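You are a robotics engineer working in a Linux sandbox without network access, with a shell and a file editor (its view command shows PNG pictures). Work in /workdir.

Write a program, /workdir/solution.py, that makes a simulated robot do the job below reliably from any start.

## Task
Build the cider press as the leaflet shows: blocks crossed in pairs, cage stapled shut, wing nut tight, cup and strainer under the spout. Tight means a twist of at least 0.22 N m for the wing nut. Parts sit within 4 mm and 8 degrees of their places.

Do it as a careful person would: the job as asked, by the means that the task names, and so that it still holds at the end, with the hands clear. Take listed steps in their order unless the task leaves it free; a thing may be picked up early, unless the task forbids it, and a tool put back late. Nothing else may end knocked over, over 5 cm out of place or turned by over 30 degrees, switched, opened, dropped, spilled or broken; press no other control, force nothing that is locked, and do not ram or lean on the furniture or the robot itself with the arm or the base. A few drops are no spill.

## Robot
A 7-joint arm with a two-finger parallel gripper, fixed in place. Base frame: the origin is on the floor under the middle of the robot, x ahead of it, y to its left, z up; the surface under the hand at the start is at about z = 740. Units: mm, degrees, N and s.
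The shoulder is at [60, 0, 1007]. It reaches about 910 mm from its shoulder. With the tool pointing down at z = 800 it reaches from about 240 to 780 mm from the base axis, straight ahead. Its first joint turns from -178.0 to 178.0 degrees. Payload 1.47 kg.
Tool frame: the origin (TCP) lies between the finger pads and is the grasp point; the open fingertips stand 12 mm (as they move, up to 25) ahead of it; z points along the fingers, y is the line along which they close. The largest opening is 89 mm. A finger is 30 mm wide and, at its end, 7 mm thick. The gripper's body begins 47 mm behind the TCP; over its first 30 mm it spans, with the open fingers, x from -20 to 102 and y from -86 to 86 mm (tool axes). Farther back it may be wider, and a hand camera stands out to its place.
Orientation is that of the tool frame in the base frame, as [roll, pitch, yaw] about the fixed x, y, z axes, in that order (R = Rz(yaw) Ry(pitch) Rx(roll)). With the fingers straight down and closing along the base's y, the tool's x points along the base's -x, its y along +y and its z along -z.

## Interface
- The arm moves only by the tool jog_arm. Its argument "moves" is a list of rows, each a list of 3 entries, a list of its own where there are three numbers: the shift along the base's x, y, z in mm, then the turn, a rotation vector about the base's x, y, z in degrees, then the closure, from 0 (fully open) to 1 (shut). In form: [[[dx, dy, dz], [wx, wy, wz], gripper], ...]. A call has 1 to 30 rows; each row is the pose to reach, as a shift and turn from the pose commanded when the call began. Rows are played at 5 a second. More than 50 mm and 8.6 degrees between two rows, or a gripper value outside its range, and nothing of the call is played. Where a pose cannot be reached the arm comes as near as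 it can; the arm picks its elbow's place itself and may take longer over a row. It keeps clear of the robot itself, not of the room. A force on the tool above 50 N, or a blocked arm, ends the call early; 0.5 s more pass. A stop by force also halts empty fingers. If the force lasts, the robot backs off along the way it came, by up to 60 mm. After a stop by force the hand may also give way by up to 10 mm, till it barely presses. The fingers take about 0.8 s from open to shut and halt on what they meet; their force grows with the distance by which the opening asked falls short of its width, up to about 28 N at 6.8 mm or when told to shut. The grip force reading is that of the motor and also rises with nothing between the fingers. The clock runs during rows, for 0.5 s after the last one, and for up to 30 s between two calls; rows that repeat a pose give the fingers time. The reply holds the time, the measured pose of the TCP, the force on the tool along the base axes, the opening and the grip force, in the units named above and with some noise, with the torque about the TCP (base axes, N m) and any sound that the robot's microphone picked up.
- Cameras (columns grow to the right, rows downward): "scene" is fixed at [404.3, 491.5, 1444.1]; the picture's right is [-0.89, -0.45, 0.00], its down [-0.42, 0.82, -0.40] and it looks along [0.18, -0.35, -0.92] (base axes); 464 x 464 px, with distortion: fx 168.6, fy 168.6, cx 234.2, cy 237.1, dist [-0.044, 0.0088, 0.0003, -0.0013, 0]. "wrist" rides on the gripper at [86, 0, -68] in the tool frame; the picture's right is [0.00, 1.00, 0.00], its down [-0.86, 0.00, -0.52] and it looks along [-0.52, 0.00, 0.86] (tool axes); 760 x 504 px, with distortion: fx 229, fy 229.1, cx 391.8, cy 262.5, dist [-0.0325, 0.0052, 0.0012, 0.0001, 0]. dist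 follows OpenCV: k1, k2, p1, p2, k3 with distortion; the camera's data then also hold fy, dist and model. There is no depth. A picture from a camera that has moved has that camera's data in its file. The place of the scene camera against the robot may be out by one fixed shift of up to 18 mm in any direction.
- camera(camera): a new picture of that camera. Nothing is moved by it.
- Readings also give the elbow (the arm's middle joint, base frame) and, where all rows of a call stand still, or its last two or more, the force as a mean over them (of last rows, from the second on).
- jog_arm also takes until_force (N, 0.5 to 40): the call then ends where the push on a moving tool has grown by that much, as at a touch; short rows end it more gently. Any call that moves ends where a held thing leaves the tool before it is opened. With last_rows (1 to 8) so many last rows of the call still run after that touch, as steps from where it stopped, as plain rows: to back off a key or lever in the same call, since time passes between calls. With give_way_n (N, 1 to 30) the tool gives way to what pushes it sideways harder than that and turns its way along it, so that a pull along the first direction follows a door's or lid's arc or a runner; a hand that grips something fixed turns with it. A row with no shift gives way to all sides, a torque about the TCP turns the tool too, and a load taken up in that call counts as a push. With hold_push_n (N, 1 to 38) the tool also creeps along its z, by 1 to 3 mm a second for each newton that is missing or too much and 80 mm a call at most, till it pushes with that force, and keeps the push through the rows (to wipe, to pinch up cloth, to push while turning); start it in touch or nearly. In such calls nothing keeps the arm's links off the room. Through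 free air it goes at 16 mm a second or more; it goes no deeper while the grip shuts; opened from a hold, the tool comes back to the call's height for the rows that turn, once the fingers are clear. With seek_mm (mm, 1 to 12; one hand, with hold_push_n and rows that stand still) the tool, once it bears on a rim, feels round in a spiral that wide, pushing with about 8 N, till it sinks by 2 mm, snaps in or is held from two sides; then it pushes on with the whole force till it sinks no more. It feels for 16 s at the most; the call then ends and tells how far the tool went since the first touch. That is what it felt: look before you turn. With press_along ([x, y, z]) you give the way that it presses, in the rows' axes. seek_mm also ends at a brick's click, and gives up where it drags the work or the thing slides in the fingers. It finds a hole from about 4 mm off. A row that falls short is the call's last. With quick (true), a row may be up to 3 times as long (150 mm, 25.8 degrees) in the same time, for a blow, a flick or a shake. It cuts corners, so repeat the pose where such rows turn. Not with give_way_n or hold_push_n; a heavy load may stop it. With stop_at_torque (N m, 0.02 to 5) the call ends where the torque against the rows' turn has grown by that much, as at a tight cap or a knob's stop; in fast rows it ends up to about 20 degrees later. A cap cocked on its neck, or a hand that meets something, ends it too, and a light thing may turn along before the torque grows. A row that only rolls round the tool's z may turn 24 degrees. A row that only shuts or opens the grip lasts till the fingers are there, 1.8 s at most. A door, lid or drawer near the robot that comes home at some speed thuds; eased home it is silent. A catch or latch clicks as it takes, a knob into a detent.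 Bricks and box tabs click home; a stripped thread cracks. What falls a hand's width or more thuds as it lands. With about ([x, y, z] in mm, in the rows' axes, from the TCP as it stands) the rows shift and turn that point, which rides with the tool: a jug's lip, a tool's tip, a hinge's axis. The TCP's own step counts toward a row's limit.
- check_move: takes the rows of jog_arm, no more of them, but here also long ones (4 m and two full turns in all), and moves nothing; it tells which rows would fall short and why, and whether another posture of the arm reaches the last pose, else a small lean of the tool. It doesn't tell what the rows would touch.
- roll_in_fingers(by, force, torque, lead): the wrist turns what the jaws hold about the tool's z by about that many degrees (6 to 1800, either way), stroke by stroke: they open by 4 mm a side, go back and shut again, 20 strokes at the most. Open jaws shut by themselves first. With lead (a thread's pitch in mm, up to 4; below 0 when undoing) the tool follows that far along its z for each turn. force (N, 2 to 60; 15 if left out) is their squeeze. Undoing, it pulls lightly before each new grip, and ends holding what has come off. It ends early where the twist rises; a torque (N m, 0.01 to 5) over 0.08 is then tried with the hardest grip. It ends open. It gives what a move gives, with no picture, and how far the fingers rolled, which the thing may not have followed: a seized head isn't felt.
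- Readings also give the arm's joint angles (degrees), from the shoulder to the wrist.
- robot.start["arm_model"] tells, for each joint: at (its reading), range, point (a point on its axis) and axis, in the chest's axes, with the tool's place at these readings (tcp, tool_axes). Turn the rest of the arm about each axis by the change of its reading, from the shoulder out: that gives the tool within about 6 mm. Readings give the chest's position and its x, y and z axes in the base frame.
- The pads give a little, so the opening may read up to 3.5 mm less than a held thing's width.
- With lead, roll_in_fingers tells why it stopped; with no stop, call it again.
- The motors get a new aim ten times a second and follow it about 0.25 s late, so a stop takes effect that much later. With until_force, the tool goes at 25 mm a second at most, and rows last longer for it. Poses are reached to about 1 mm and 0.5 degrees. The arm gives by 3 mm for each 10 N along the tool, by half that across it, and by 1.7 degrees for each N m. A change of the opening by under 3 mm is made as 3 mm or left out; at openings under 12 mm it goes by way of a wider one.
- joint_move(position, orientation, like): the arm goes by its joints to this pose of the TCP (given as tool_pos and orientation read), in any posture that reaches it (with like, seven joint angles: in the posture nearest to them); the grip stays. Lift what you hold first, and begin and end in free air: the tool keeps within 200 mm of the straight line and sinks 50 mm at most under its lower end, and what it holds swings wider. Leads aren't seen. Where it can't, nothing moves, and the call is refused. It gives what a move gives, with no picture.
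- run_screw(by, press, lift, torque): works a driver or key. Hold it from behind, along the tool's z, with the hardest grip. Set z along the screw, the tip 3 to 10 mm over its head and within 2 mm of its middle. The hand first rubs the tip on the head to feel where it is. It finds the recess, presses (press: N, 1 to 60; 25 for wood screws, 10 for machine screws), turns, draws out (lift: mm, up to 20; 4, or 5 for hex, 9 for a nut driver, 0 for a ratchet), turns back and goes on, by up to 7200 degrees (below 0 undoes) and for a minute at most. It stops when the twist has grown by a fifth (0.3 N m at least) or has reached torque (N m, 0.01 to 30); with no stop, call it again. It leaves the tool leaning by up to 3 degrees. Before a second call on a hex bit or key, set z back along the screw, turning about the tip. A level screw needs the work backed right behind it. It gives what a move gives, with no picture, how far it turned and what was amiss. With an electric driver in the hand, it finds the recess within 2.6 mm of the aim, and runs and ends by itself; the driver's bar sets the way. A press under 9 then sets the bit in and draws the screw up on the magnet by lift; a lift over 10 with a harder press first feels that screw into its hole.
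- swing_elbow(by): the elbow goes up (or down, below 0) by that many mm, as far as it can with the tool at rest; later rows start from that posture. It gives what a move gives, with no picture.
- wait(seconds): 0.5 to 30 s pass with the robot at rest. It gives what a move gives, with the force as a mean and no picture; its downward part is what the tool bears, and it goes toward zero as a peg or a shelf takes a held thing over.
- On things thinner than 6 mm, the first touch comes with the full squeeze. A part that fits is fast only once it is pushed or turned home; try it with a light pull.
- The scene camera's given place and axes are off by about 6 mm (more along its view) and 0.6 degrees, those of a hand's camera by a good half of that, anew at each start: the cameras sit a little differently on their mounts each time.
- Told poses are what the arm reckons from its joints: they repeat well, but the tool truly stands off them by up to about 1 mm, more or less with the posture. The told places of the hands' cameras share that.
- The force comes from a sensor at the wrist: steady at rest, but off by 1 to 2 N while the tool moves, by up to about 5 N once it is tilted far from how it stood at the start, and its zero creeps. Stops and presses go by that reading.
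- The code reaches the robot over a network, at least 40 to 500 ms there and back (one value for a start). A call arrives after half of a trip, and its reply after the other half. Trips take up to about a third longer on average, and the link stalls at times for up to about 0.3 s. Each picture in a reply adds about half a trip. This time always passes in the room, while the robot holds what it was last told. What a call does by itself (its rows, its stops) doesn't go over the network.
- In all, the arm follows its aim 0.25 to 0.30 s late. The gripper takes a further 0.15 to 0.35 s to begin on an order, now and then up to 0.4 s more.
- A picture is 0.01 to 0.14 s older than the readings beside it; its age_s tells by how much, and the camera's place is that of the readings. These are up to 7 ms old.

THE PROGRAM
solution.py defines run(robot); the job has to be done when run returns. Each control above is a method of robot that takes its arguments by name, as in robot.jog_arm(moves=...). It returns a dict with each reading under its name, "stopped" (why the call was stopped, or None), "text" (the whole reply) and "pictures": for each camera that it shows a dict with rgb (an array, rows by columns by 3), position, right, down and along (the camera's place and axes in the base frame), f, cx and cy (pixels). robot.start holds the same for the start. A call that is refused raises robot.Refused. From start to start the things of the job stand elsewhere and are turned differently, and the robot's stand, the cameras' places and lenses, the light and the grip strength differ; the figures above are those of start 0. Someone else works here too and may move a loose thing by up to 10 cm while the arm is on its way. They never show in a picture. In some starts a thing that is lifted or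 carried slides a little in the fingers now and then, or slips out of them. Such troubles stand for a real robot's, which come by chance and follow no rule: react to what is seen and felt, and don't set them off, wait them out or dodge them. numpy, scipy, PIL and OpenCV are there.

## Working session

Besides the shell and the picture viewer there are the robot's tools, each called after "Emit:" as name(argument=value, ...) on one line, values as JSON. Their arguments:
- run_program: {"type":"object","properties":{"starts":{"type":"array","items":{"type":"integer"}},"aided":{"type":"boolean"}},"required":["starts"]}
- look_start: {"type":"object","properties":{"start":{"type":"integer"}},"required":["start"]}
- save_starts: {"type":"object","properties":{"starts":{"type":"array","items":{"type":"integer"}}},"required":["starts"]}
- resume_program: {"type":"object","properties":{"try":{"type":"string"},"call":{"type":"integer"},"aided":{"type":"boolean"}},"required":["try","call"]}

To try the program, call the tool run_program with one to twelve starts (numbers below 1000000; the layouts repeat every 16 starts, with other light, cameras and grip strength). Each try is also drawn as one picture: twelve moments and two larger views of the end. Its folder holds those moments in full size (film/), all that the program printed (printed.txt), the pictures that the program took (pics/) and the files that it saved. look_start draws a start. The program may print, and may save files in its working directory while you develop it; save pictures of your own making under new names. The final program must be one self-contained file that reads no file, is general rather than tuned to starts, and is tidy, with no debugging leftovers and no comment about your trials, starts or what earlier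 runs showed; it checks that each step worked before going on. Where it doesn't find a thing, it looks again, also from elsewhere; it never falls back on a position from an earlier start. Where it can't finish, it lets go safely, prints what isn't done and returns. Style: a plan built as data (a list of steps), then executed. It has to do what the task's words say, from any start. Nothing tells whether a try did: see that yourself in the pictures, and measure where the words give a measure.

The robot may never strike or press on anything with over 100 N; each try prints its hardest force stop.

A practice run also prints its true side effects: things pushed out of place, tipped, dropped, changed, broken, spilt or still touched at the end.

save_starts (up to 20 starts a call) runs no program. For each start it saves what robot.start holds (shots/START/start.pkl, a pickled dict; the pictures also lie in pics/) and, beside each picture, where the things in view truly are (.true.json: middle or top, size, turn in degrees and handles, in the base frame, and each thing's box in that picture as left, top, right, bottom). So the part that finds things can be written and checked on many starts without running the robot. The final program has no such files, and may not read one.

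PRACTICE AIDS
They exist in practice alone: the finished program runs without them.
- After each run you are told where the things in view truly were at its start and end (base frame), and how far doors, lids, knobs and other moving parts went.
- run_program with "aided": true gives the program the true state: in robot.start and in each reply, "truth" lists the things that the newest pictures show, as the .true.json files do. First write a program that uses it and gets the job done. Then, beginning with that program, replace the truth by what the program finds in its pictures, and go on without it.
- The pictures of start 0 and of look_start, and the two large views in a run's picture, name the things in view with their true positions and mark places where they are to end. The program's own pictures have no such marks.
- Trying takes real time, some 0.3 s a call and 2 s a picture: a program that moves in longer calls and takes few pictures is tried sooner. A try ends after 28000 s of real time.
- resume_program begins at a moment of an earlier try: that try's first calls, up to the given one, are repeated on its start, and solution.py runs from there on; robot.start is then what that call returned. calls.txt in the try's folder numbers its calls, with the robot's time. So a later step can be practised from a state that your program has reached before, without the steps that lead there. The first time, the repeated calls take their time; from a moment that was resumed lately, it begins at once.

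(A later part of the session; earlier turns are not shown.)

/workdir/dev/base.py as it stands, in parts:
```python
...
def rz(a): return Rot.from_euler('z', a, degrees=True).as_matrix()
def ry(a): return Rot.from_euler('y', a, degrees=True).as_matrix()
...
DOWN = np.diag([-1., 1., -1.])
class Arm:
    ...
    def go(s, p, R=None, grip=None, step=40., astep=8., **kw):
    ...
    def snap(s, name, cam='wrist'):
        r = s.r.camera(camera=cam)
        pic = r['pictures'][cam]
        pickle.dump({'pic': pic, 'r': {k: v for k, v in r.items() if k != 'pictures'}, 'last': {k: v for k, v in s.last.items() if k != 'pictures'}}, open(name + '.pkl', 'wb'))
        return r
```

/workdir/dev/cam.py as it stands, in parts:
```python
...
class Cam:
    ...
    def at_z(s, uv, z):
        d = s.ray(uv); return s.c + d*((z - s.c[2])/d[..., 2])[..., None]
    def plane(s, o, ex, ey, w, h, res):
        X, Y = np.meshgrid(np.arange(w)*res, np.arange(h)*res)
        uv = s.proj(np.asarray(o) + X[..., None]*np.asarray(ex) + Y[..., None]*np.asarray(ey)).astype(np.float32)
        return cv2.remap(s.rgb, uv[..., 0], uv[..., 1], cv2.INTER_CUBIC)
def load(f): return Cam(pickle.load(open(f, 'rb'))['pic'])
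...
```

View /workdir/view/cells0.png

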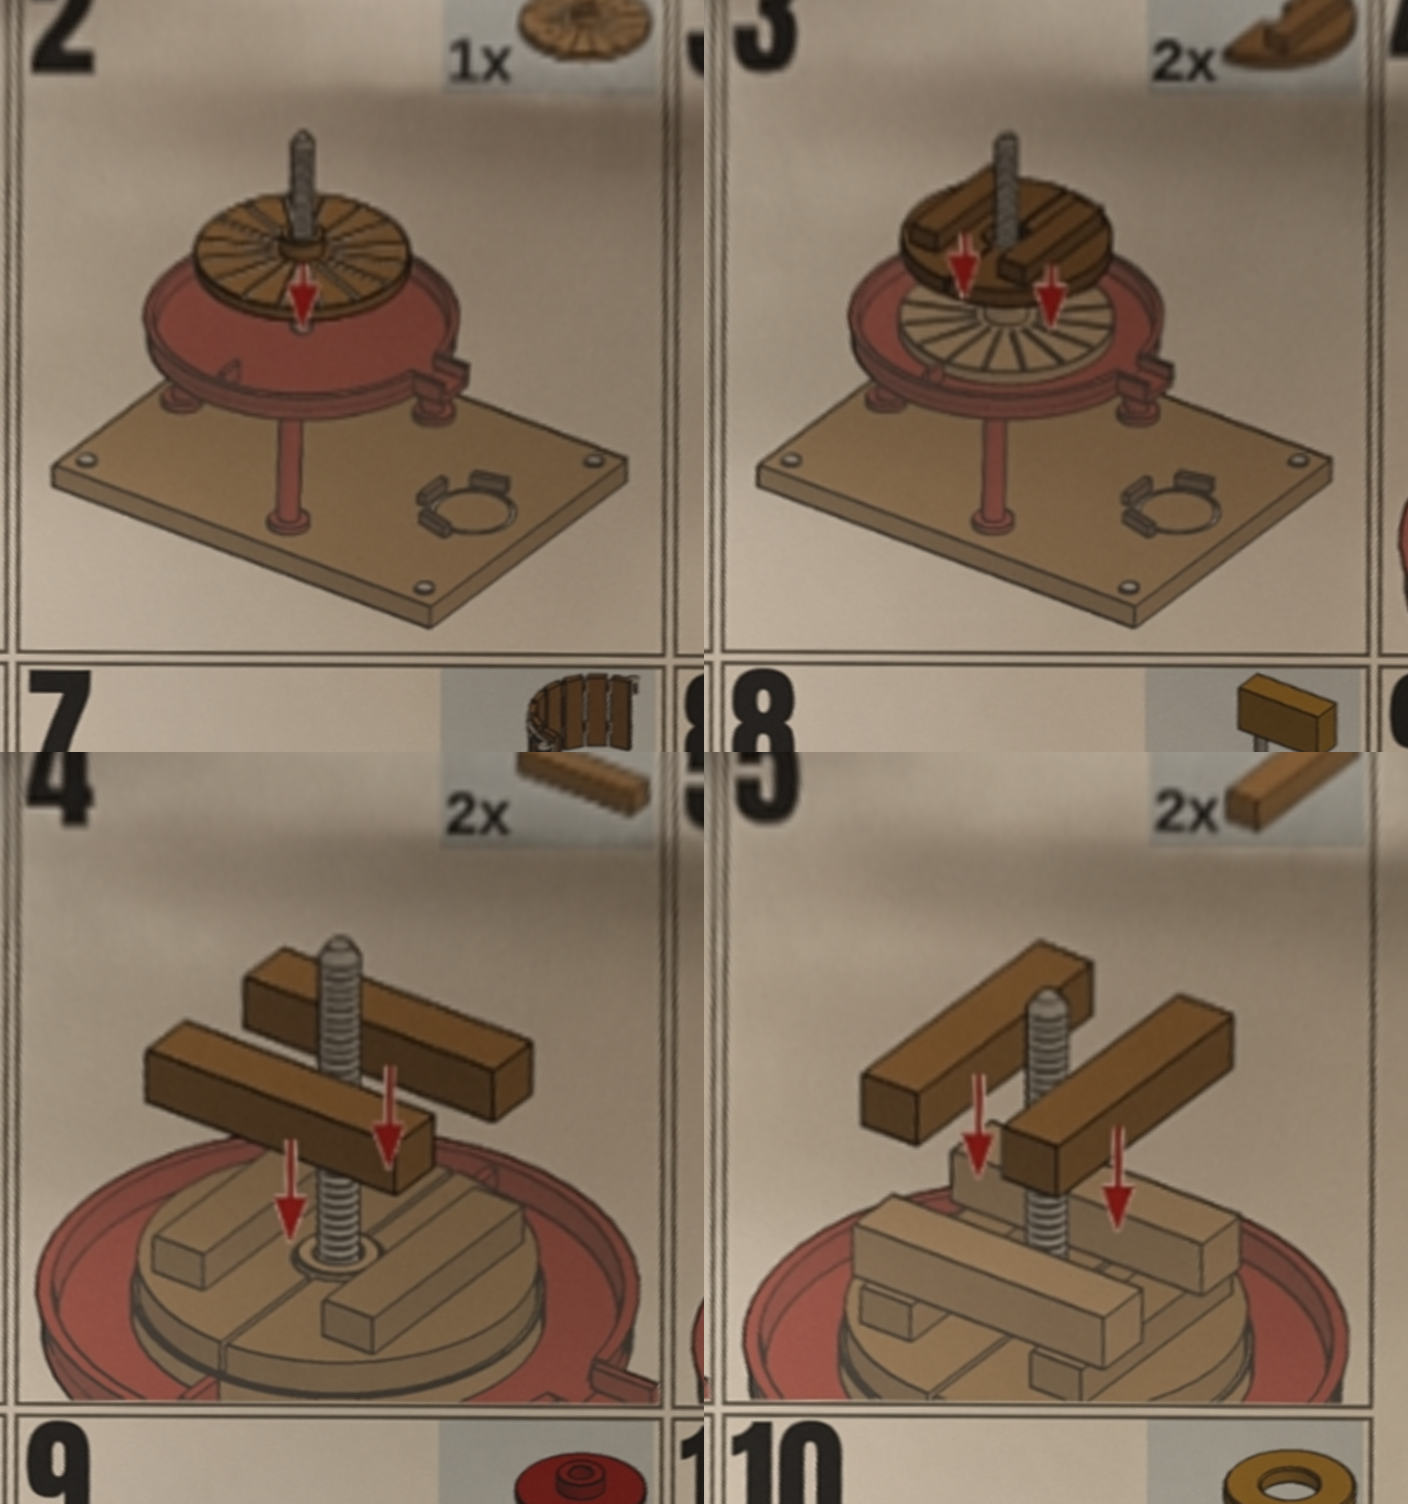

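View /workdir/view/cells1.png

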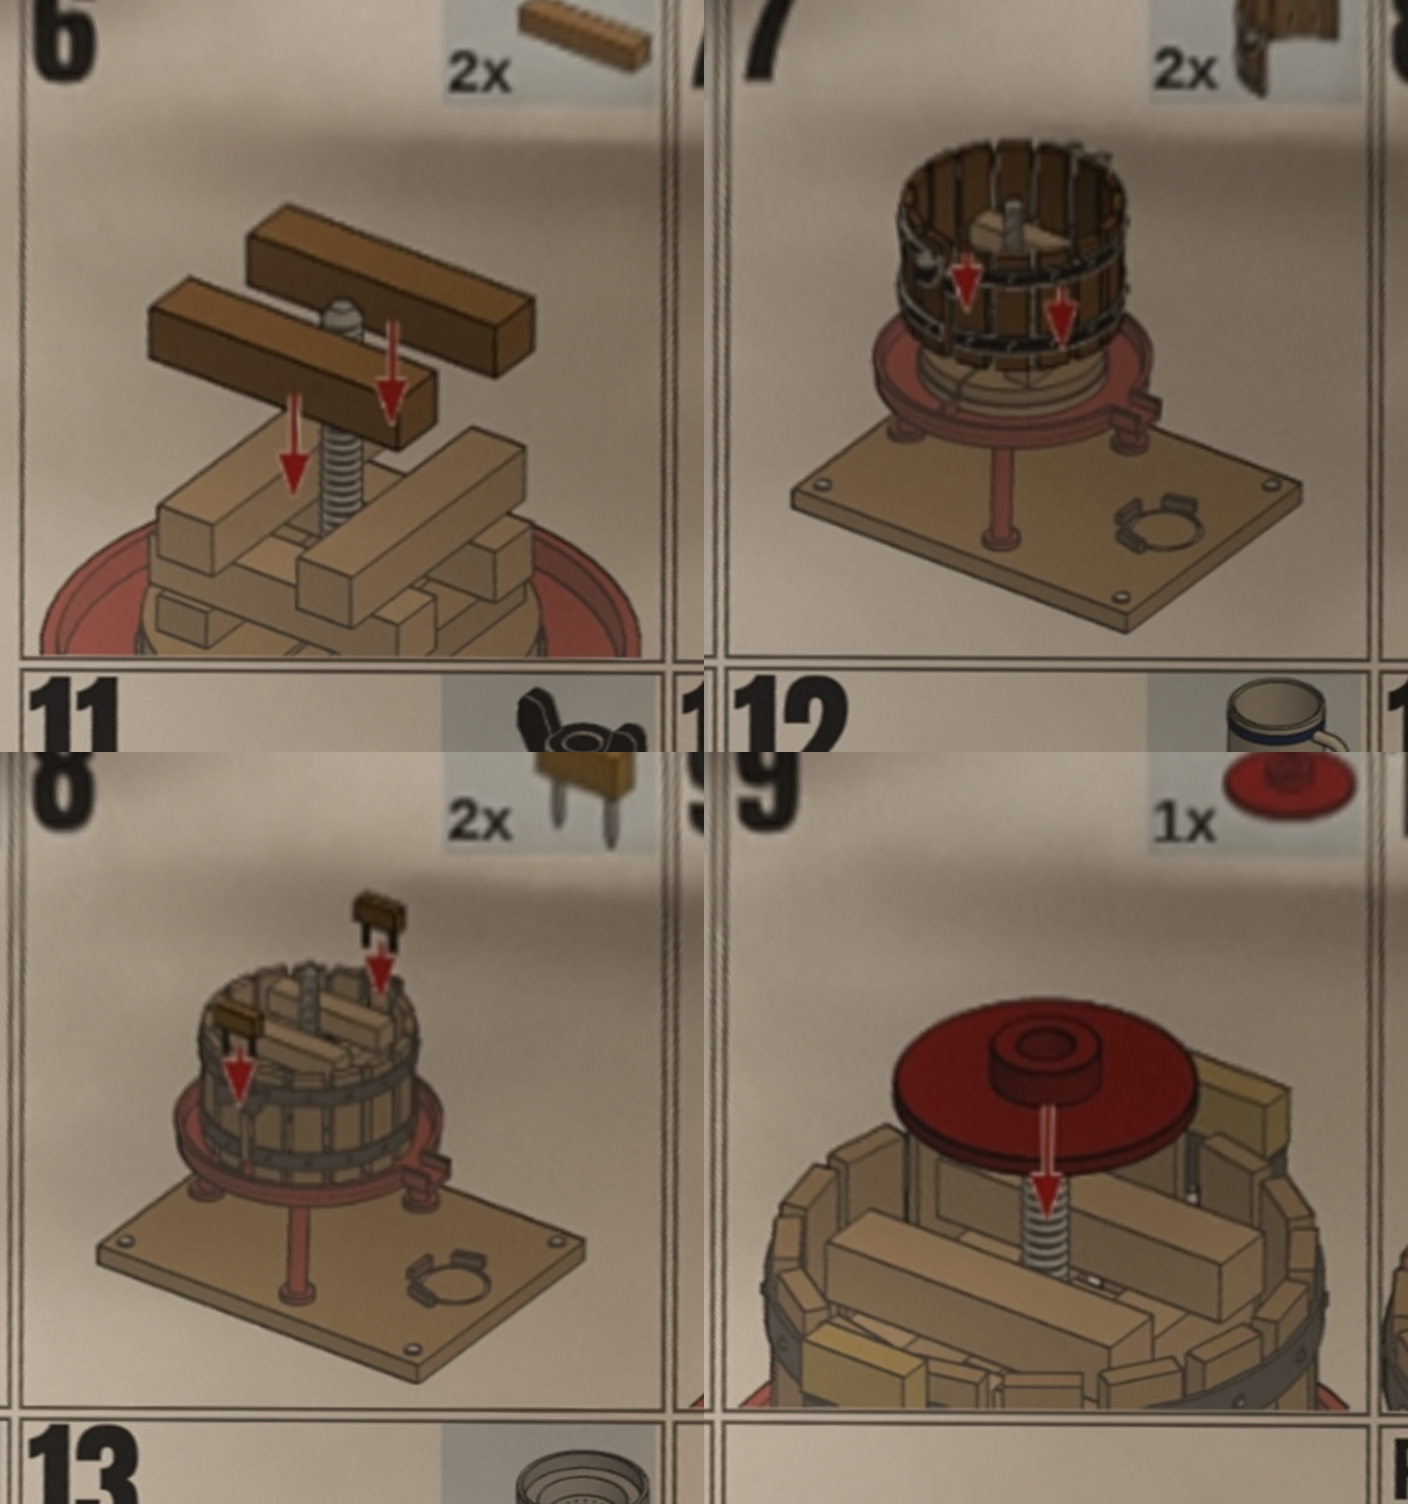

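View /workdir/view/cells2.png

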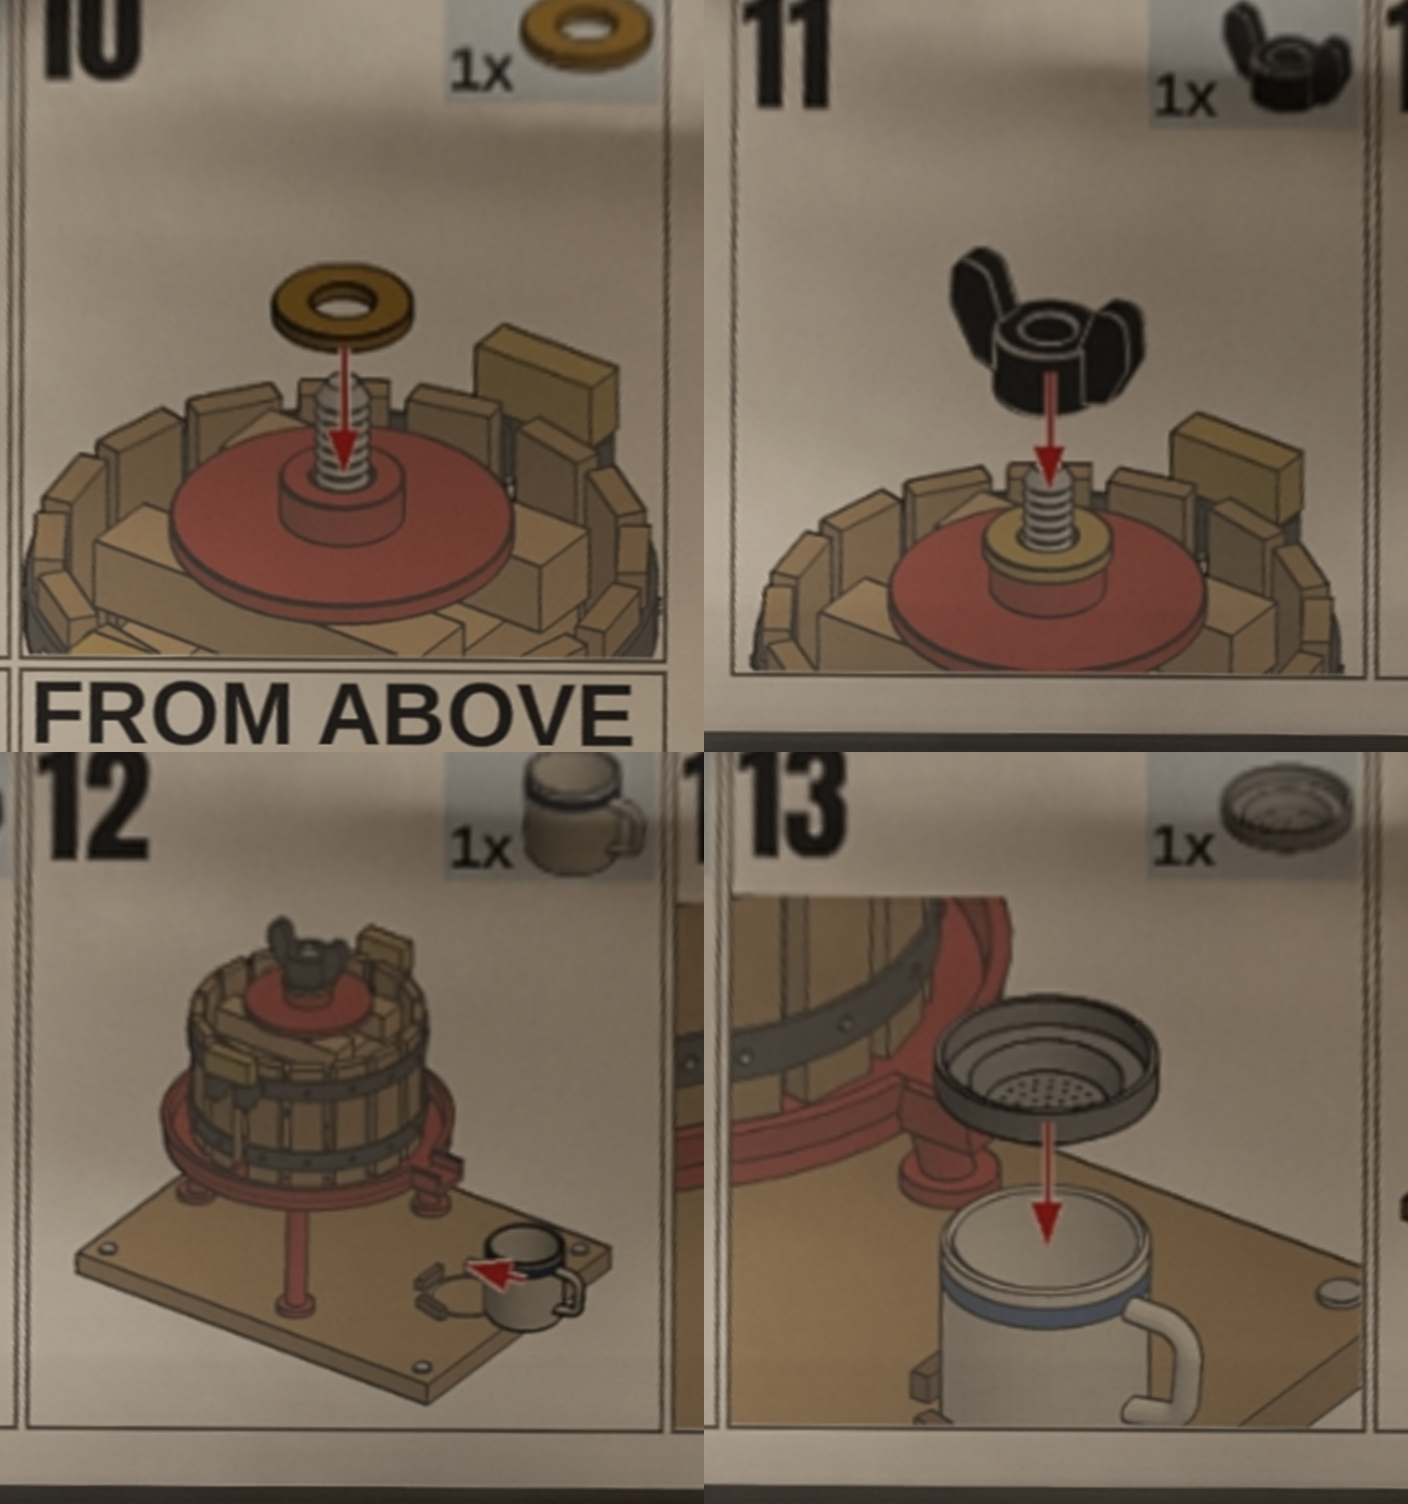

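View /workdir/view/cells3.png

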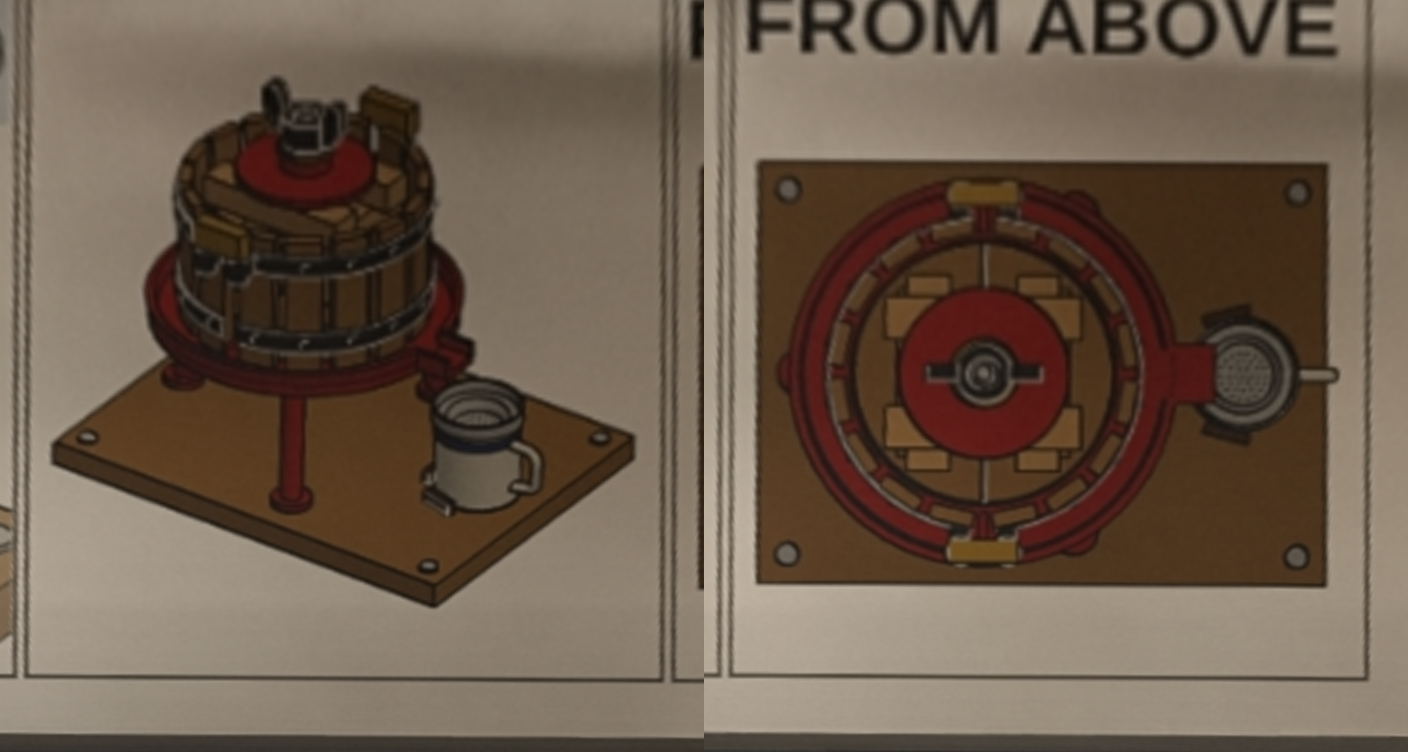

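```bash
cd /workdir
python3 -c "
import sys; sys.path.insert(0,'dev')
from cam import *
c=Cam(pickle.load(open('shots/0/start.pkl','rb'))['pictures']['wrist'])
for n,uv,z in [('nut',(308,124),750),('strainer',(270,270),750),('rest',(312,265),765),('ring',(430,218),755),('spindle',(507,238),850),('spindle',(507,238),870),('b1',(414,167),755),('b2',(556,169),755),('b3',(410,259),755)]: print(n,c.at_z(np.array(uv,float),z))
for z in (980,1000,1020): print(c.at_z(np.array([551.,281]),z))
"
```

```text
nut [ 279.8679935  -276.57512155  750.        ]
strainer [ 593.28840234 -430.85937107  750.        ]
rest [ 569.48525571 -315.84233821  765.        ]
ring [456.76334057 -43.39907811 755.        ]
spindle [459.388888    83.61768194 850.        ]
spindle [450.03806992  72.50031448 870.        ]
b1 [353.32263832 -82.8119484  755.        ]
b2 [354.50236715 196.34920477 755.        ]
b3 [559.18939982 -82.53672983 755.        ]
[461.64643129  87.8070433  980.        ]
[ 447.17474719   70.47909503 1000.        ]
[ 432.70306309   53.15114675 1020.        ]
```

```bash
cd /workdir; cat dev/base.py > solution.py; cat >> solution.py <<'EOF'

def run(robot):
    a = Arm(robot)
    def view(name, target, yaw, pitch, dist, ang=8., safe=None):
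        # the target is seen `ang` degrees off the tool's z axis, from dist
        R = rz(yaw) @ ry(-pitch) @ DOWN
        d = R @ np.array([-np.sin(np.radians(ang)), 0, np.cos(np.radians(ang))])
        p = np.array(target, float) - d*dist - R @ np.array([86, 0, -68.])
        if safe:
            a.go([*a.p[:2], max(a.p[2], safe)], a.R); a.go([*p[:2], max(p[2], safe)], R)
        r = a.go(p, R)
        r = a.go(p, R)
        print(name, p.round(), r['tool_pos'], r['orientation'], r['stopped'], r['joint angles'])
        a.snap(name)
    view('p0', [457, 84, 850], 0, 0, 290, 15, 1100)
    view('p1', [457, 84, 850], 90, 0, 290, 15, 1100)
    view('p2', [457, 84, 850], -90, 0, 290, 15, 1100)
    view('p3', [457, -30, 850], 90, 0, 240, 20, 1100)
    view('p4', [457, 0, 830], 90, 25, 260, 25, 1100)
    for name, t, dist in [('cup', [342, -155, 770], 150), ('plate', [371, -278, 750], 135), ('nut', [280, -277, 750], 135), ('washer', [304, -382, 750], 125),
                    ('staple', [422, -407, 746], 120), ('rest', [569, -316, 760], 130), ('strainer', [593, -431, 750], 125), ('cage', [502, -143, 800], 170)]:
        for k, (yaw, pitch, ang) in enumerate([(0, 0, 3), (90, 10, 30), (-70, 10, 30)]):
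            if name == 'cage' and yaw < 0: yaw = 20
            if name == 'cup' and yaw < 0: yaw = 20
            view(f'{name}{k}', t, yaw, pitch, dist + (25 if k else 0), ang, 930)
    first = True
    for name, t, dist in [('disc', [372, 309, 750], 150), ('moon', [335, 476, 755], 140), ('block', [421, 597, 750], 140)]:
        for k, (yaw, pitch, ang) in enumerate([(0, 0, 3), (10, 10, 30), (-70, 10, 30)]):
            view(f'{name}{k}', t, yaw, pitch, dist + (25 if k else 0), ang, 1080 if first else 900); first = False
    a.go([*a.p[:2], 1100], a.R)
    for k, (yaw, g) in enumerate([(27, 0), (27, 0.7), (-63, 0.7), (-63, 0)]):
        a.go([480, 340, 1230], rz(yaw) @ DOWN, g); a.go([480, 340, 1230], rz(yaw) @ DOWN, g)
        a.snap(f'g{k}', 'scene'); a.snap(f'gw{k}')
EOF
```

```text
(no output)
```

Emit:
run_program(starts=[0])

```text
start 0: the program ran to its end; ended at 246 s after 207 calls; force stops 0; side effects: none; picture: runs/005_start0/film.png
truly, at the start (base frame, mm): drain disc middle [372.0, 309.0, 752.0], turned -131.0 degrees; half-moon board middle [335.0, 476.0, 753.0], turned -71.0 degrees; half-moon board middle [620.0, 414.0, 753.0], turned -69.0 degrees; press block middle [312.0, 597.0, 750.0], turned -106.0 degrees; press block middle [610.0, 553.0, 750.0], turned 90.0 degrees; press block middle [532.0, 255.0, 750.0], turned 117.0 degrees; press block middle [480.0, 608.0, 750.0], turned -95.0 degrees; press block middle [556.0, 605.0, 750.0], turned -100.0 degrees; press block middle [421.0, 597.0, 750.0], turned -108.0 degrees; cage half middle [671.0, 176.0, 787.0], turned -32.0 degrees; cage half middle [502.0, -143.0, 787.0], turned -77.0 degrees; cage staple middle [622.0, 20.0, 746.0], turned -90.0 degrees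; cage staple middle [422.0, -407.0, 746.0], turned 127.0 degrees; red pressure plate middle [371.0, -278.0, 749.0], turned 67.0 degrees; thrust washer middle [304.0, -382.0, 750.0], turned -106.0 degrees; juice cup middle [342.0, -155.0, 767.0], turned -73.0 degrees
truly, at the end (base frame, mm): drain disc middle [372.0, 309.0, 752.0], turned -131.0 degrees; half-moon board middle [335.0, 476.0, 753.0], turned -71.0 degrees; half-moon board middle [620.0, 414.0, 753.0], turned -69.0 degrees; press block middle [312.0, 597.0, 750.0], turned -106.0 degrees; press block middle [610.0, 553.0, 750.0], turned 90.0 degrees; press block middle [532.0, 255.0, 750.0], turned 117.0 degrees; press block middle [480.0, 608.0, 750.0], turned -95.0 degrees; press block middle [556.0, 605.0, 750.0], turned -100.0 degrees; press block middle [421.0, 597.0, 750.0], turned -108.0 degrees; cage half middle [671.0, 176.0, 787.0], turned -32.0 degrees; cage half middle [502.0, -143.0, 787.0], turned -77.0 degrees; cage staple middle [622.0, 20.0, 746.0], turned -90.0 degrees; cage staple middle [422.0, -407.0, 746.0], turned 127.0 degrees; red pressure plate middle [427.0, -295.0, 749.0], turned 68.0 degrees; juice cup middle [342.0, -155.0, 767.0], turned -73.0 degrees; juice strainer middle [600.0, -434.0, 748.0], turned 77.0 degrees
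7] None [-170.8, -82.8, 91.4, 89.7, 82.9, 88.2, 99.9]
staple1 [ 422. -404.  805.] [422.7, -404.1, 805.4] [179.9, 9.8, -90.0] None [-175.2, -76.0, 93.9, 95.9, 76.2, 94.6, -0.1]
staple2 [ 423. -410.  805.] [423.5, -409.9, 804.9] [179.7, 10.0, 110.0] None [-159.9, -86.1, 88.1, 112.9, 89.9, 81.2, 156.8]
rest0 [ 648. -316.  822.] [647.9, -315.8, 821.4] [-179.9, 0.3, 179.8] None [-171.2, -79.1, 95.9, 66.2, 77.9, 88.8, 123.5]
rest1 [ 569. -319.  827.] [569.0, -319.4, 826.5] [179.9, 10.1, -90.2] None [-170.5, -67.9, 103.8, 81.2, 69.6, 90.0, 22.8]
rest2 [ 568. -313.  827.] [567.8, -312.2, 918.1] [179.8, 10.1, 114.3] None [-157.1, -93.1, 66.6, 94.9, 92.4, 103.5, 175.0]
strainer0 [ 672. -431.  807.] [621.2, -371.2, 927.9] [-178.3, 5.1, 147.7] None [-175.2, -71.2, 90.8, 64.7, 73.5, 91.9, 151.6]
strainer1 [ 593. -431.  813.] [619.6, -374.0, 919.5] [-178.8, 5.3, 162.2] None [-175.4, -73.0, 89.1, 66.0, 77.6, 93.0, 135.5]
strainer2 [ 593. -431.  813.] [593.3, -426.3, 828.6] [-179.8, 9.7, 115.4] None [-175.3, -88.9, 83.0, 73.8, 91.5, 87.3, 175.4]
cage0 [ 579. -143.  902.] [580.1, -142.6, 902.0] [180.0, 0.3, 180.0] None [-134.3, -76.7, 79.5, 101.0, 75.0, 97.3, 122.4]
cage1 [ 502. -172.  897.] [502.6, -171.3, 897.4] [179.8, 10.0, -90.0] None [-134.7, -62.2, 84.1, 112.3, 65.7, 93.9, 22.8]
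cage2 [ 475. -153.  897.] [474.5, -152.8, 896.8] [-179.9, 10.1, -160.0] None [-121.2, -75.4, 73.5, 130.0, 78.4, 93.3, 86.7]
disc0 [450. 309. 832.] [449.3, 308.9, 831.7] [179.6, -0.2, 179.6] None [-76.0, -97.5, 75.2, 114.4, 91.2, 106.8, 171.2]
disc1 [356. 306. 832.] [356.4, 306.0, 868.9] [-179.6, 9.8, -169.9] None [-57.9, -115.7, 63.9, 134.6, 94.7, 116.3, 165.5]
disc2 [367. 324. 832.] [359.3, 305.5, 900.0] [-179.7, 9.8, 178.8] None [-63.6, -115.5, 56.9, 130.6, 91.1, 121.0, 175.2]
moon0 [414. 476. 827.] [361.1, 309.8, 899.7] [-179.7, 9.6, 178.9] None [-62.4, -112.8, 58.6, 129.7, 90.0, 118.5, 175.6]
moon1 [326. 474. 829.] [358.9, 321.9, 896.3] [180.0, 8.8, -179.1] None [-64.3, -115.3, 56.9, 128.5, 93.0, 121.9, 175.3]
moon2 [332. 485. 829.] [358.6, 321.5, 899.8] [180.0, 8.8, -179.1] None [-63.7, -113.7, 57.4, 128.2, 91.8, 120.7, 175.1]
block0 [500. 597. 822.] [361.4, 327.8, 899.7] [-179.9, 8.9, -178.7] None [-61.7, -109.7, 60.1, 127.0, 89.8, 116.4, 175.3]
block1 [412. 595. 824.] [361.9, 330.8, 898.8] [-179.9, 8.8, -178.2] None [-62.4, -110.6, 59.6, 126.5, 90.8, 117.3, 175.3]
block2 [418. 606. 824.] [362.5, 330.6, 899.7] [-179.9, 8.7, -178.2] None [-61.6, -108.9, 60.5, 126.4, 89.6, 115.8, 175.2]
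```

```bash
cd /workdir; head -24 runs/005_start0/printed.txt | cut -c1-170; tail -5 runs/005_start0/printed.txt | cut -c1-150; cat > dev/mont.py <<'EOF'
import sys,pickle,cv2,numpy as np
d=sys.argv[1]; names=sys.argv[2].split(','); cols=int(sys.argv[3]) if len(sys.argv)>3 else 2
crop=[int(v) for v in sys.argv[4].split(',')] if len(sys.argv)>4 else None
sc=float(sys.argv[5]) if len(sys.argv)>5 else 1
ims=[]
for n in names:
    try: im=pickle.load(open(f'{d}/{n}.pkl','rb'))['pic']['rgb'][...,::-1]
    except FileNotFoundError: im=cv2.imread(f'{d}/{n}.png')
    if crop: im=im[crop[1]:crop[3],crop[0]:crop[2]]
    im=cv2.resize(im,None,fx=sc,fy=sc,interpolation=cv2.INTER_CUBIC)
    cv2.putText(im,n,(4,16),0,0.55,(0,255,255),1); ims.append(im)
while len(ims)%cols: ims.append(np.zeros_like(ims[0]))
cv2.imwrite('view/a.png',np.vstack([np.hstack(ims[i:i+cols]) for i in range(0,len(ims),cols)]))
EOF
python3 dev/mont.py runs/005_start0 p0,p1,p2,p4 2 180,20,600,370 1.8
```

```text
p0 [ 468.   84. 1062.] [468.2, 83.7, 1062.3] [-180.0, 0.0, -180.0] None [-84.3, -53.7, 61.1, 110.3, 45.7, 99.2, 152.1]
p1 [ 457.   95. 1062.] [457.1, 94.6, 1062.7] [-179.8, -0.1, -90.0] None [-64.8, -35.7, 58.8, 114.0, 30.0, 86.8, 76.7]
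p2 [ 457.   73. 1062.] [456.6, 78.1, 1099.5] [180.0, 0.3, 129.7] None [-132.6, -95.2, 23.9, 99.8, 80.7, 155.5, 175.2]
p3 [ 457.  -26. 1008.] [457.4, -25.8, 1007.6] [179.9, 0.0, -90.1] None [-122.5, -96.0, 46.4, 117.3, 72.8, 131.1, 26.1]
p4 [457. -92. 972.] [457.2, -92.3, 972.0] [180.0, 24.9, -90.2] None [-136.5, -78.9, 62.9, 114.5, 74.9, 133.2, 16.6]
cup0 [ 420. -155.  852.] [420.1, -155.4, 851.1] [-179.9, 0.0, 179.8] None [-122.9, -97.9, 72.3, 135.1, 83.0, 108.0, 102.4]
cup1 [ 342. -171.  852.] [341.6, -170.0, 852.2] [179.9, 9.9, -90.0] None [-124.3, -76.4, 74.1, 142.8, 69.4, 98.3, 1.3]
cup2 [ 327. -160.  852.] [327.3, -160.1, 851.9] [179.9, 9.8, -159.9] None [-118.7, -95.0, 69.2, 155.0, 82.3, 107.3, 67.5]
plate0 [ 450. -278.  817.] [449.4, -277.4, 816.4] [-180.0, 0.2, -180.0] None [-145.2, -93.6, 79.9, 119.2, 88.4, 100.6, 95.8]
plate1 [ 371. -284.  821.] [371.3, -284.1, 820.9] [-179.9, 10.0, -89.7] None [-150.3, -77.7, 84.5, 124.5, 75.9, 97.5, -5.5]
plate2 [ 369. -272.  821.] [369.4, -271.8, 820.5] [-179.8, 9.9, 110.0] None [-132.1, -96.1, 80.8, 140.3, 90.3, 91.3, 158.2]
nut0 [ 359. -277.  817.] [358.2, -277.3, 817.8] [-179.8, -0.1, -179.8] None [-139.8, -81.5, 83.2, 134.1, 79.1, 88.7, 85.5]
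nut1 [ 280. -283.  821.] [279.4, -283.1, 820.5] [179.9, 9.7, -90.1] None [-147.0, -54.1, 86.3, 138.4, 60.1, 75.6, -9.8]
nut2 [ 278. -271.  821.] [278.2, -270.5, 820.9] [179.8, 10.0, 109.8] None [-131.2, -97.5, 79.7, 153.4, 89.9, 93.1, 146.4]
washer0 [ 383. -382.  807.] [384.5, -381.9, 807.1] [-179.9, -0.1, -180.0] None [-161.3, -80.6, 88.4, 114.5, 80.8, 87.5, 84.3]
washer1 [ 304. -382.  813.] [304.6, -381.6, 812.8] [-180.0, 9.8, -90.0] None [-170.1, -62.5, 95.3, 117.6, 65.0, 82.9, -12.5]
washer2 [ 304. -382.  813.] [304.2, -381.9, 813.2] [179.8, 10.1, 109.9] None [-154.6, -88.8, 84.0, 133.5, 91.5, 85.7, 141.7]
staple0 [ 502. -407.  798.] [501.8, -407.4, 797.7] [-179.5, 0.1, 179.7] None [-170.8, -82.8, 91.4, 89.7, 82.9, 88.2, 99.9]
staple1 [ 422. -404.  805.] [422.7, -404.1, 805.4] [179.9, 9.8, -90.0] None [-175.2, -76.0, 93.9, 95.9, 76.2, 94.6, -0.1]
staple2 [ 423. -410.  805.] [423.5, -409.9, 804.9] [179.7, 10.0, 110.0] None [-159.9, -86.1, 88.1, 112.9, 89.9, 81.2, 156.8]
rest0 [ 648. -316.  822.] [647.9, -315.8, 821.4] [-179.9, 0.3, 179.8] None [-171.2, -79.1, 95.9, 66.2, 77.9, 88.8, 123.5]
rest1 [ 569. -319.  827.] [569.0, -319.4, 826.5] [179.9, 10.1, -90.2] None [-170.5, -67.9, 103.8, 81.2, 69.6, 90.0, 22.8]
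rest2 [ 568. -313.  827.] [567.8, -312.2, 918.1] [179.8, 10.1, 114.3] None [-157.1, -93.1, 66.6, 94.9, 92.4, 103.5, 175.0]
strainer0 [ 672. -431.  807.] [621.2, -371.2, 927.9] [-178.3, 5.1, 147.7] None [-175.2, -71.2, 90.8, 64.7, 73.5, 91.9, 151.6]
moon1 [326. 474. 829.] [358.9, 321.9, 896.3] [180.0, 8.8, -179.1] None [-64.3, -115.3, 56.9, 128.5, 93.0, 121.9, 175.3]
moon2 [332. 485. 829.] [358.6, 321.5, 899.8] [180.0, 8.8, -179.1] None [-63.7, -113.7, 57.4, 128.2, 91.8, 120.7, 175.1]
block0 [500. 597. 822.] [361.4, 327.8, 899.7] [-179.9, 8.9, -178.7] None [-61.7, -109.7, 60.1, 127.0, 89.8, 116.4, 175.3]
block1 [412. 595. 824.] [361.9, 330.8, 898.8] [-179.9, 8.8, -178.2] None [-62.4, -110.6, 59.6, 126.5, 90.8, 117.3, 175.3]
block2 [418. 606. 824.] [362.5, 330.6, 899.7] [-179.9, 8.7, -178.2] None [-61.6, -108.9, 60.5, 126.4, 89.6, 115.8, 175.2]
```

View /workdir/view/a.png

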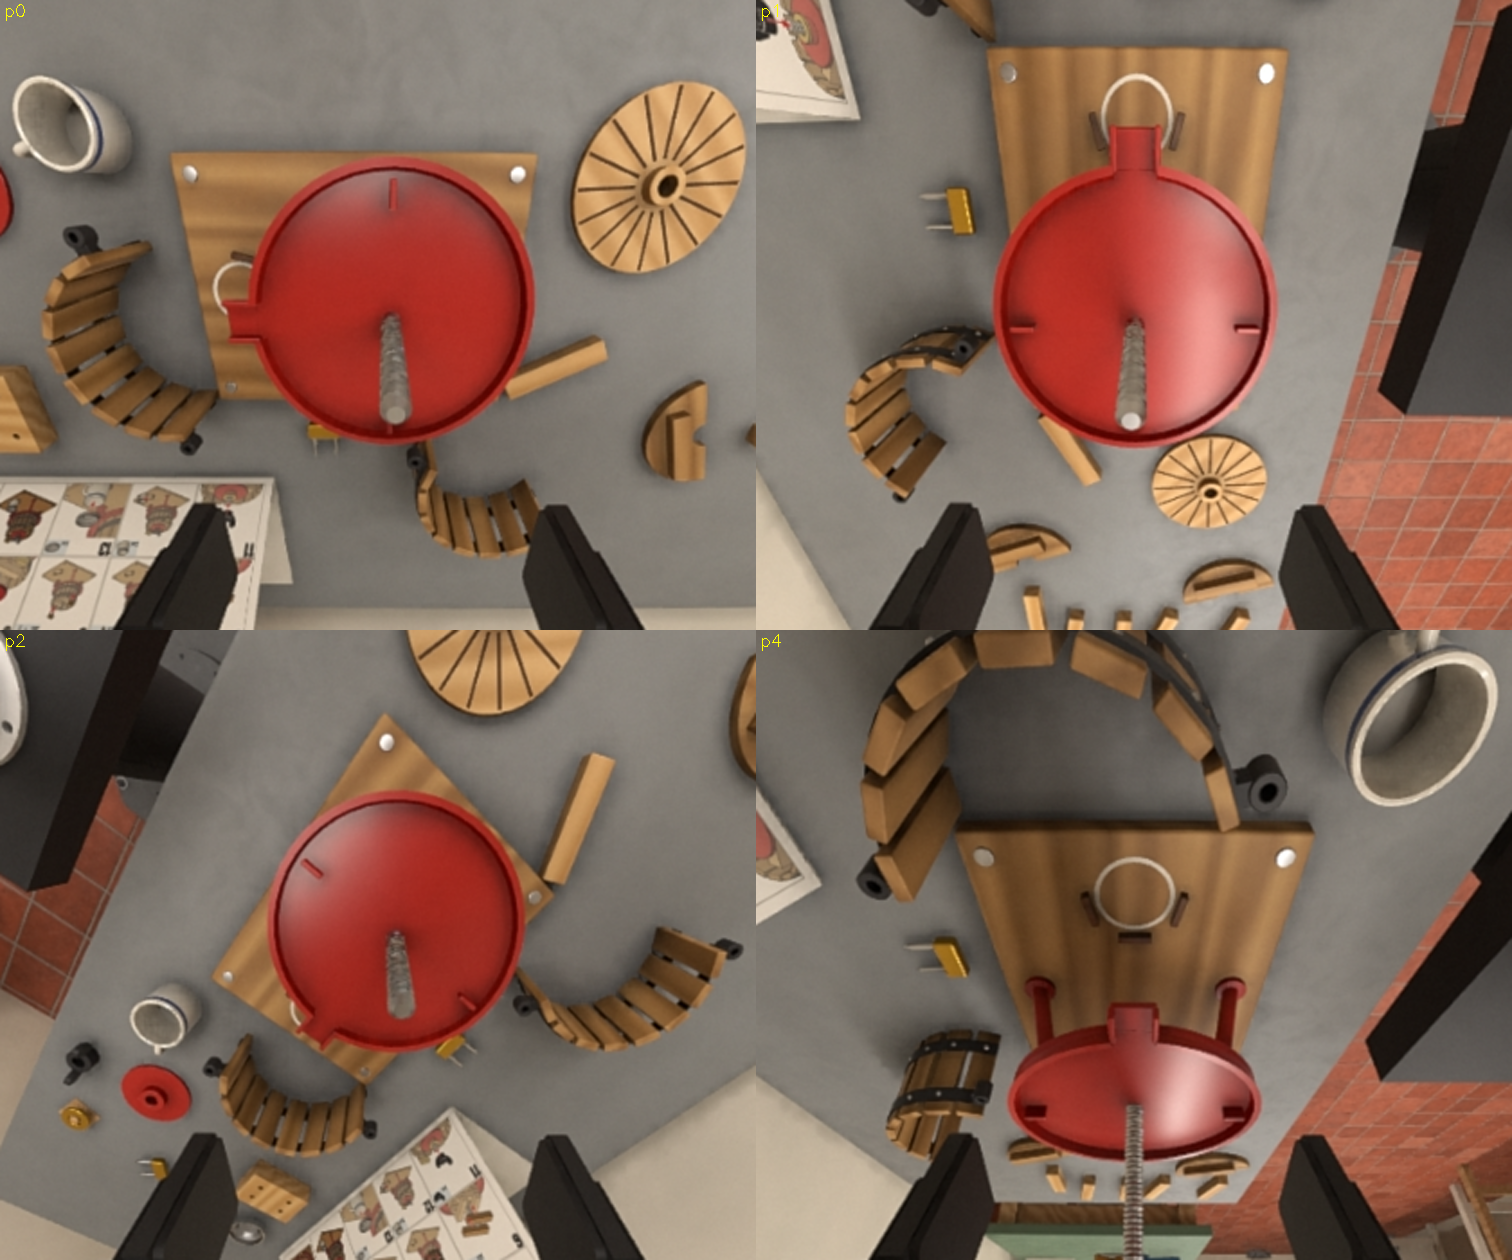

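```bash
cd /workdir; cat > dev/crop.py <<'EOF'
import sys; sys.path.insert(0,'/workdir/dev')
from cam import *
def crops(items, cols=3, size=480, out='view/a.png'):
    ims=[]
    for f,P,half in items:
        c=load(f); P=np.array(P,float); d=P-c.c; dist=np.linalg.norm(d); d/=dist
        ex=c.A[0]-d*(c.A[0]@d); ex/=np.linalg.norm(ex); ey=np.cross(d,ex)
        im=c.plane(P-half*ex-half*ey,ex,ey,size,size,2*half/size)[...,::-1].copy()
        cv2.putText(im,f.split('/')[-1][:-4]+' %dmm wide'%(2*half),(4,16),0,0.55,(0,255,255),1); ims.append(im)
    while len(ims)%cols: ims.append(np.zeros_like(ims[0]))
    cv2.imwrite(out,np.vstack([np.hstack(ims[i:i+cols]) for i in range(0,len(ims),cols)]))
EOF
python3 -c "
import sys; sys.path.insert(0,'dev')
from crop import *
D='runs/005_start0/'
crops([(D+f'{n}{k}.pkl',P,h) for n,P,h in [('nut',[280,-277,752],40),('washer',[304,-382,750],32),('staple',[422,-407,746],36),('cup',[342,-155,770],55)] for k in range(3)],cols=3,size=400)
"
```

```text
(no output)
```

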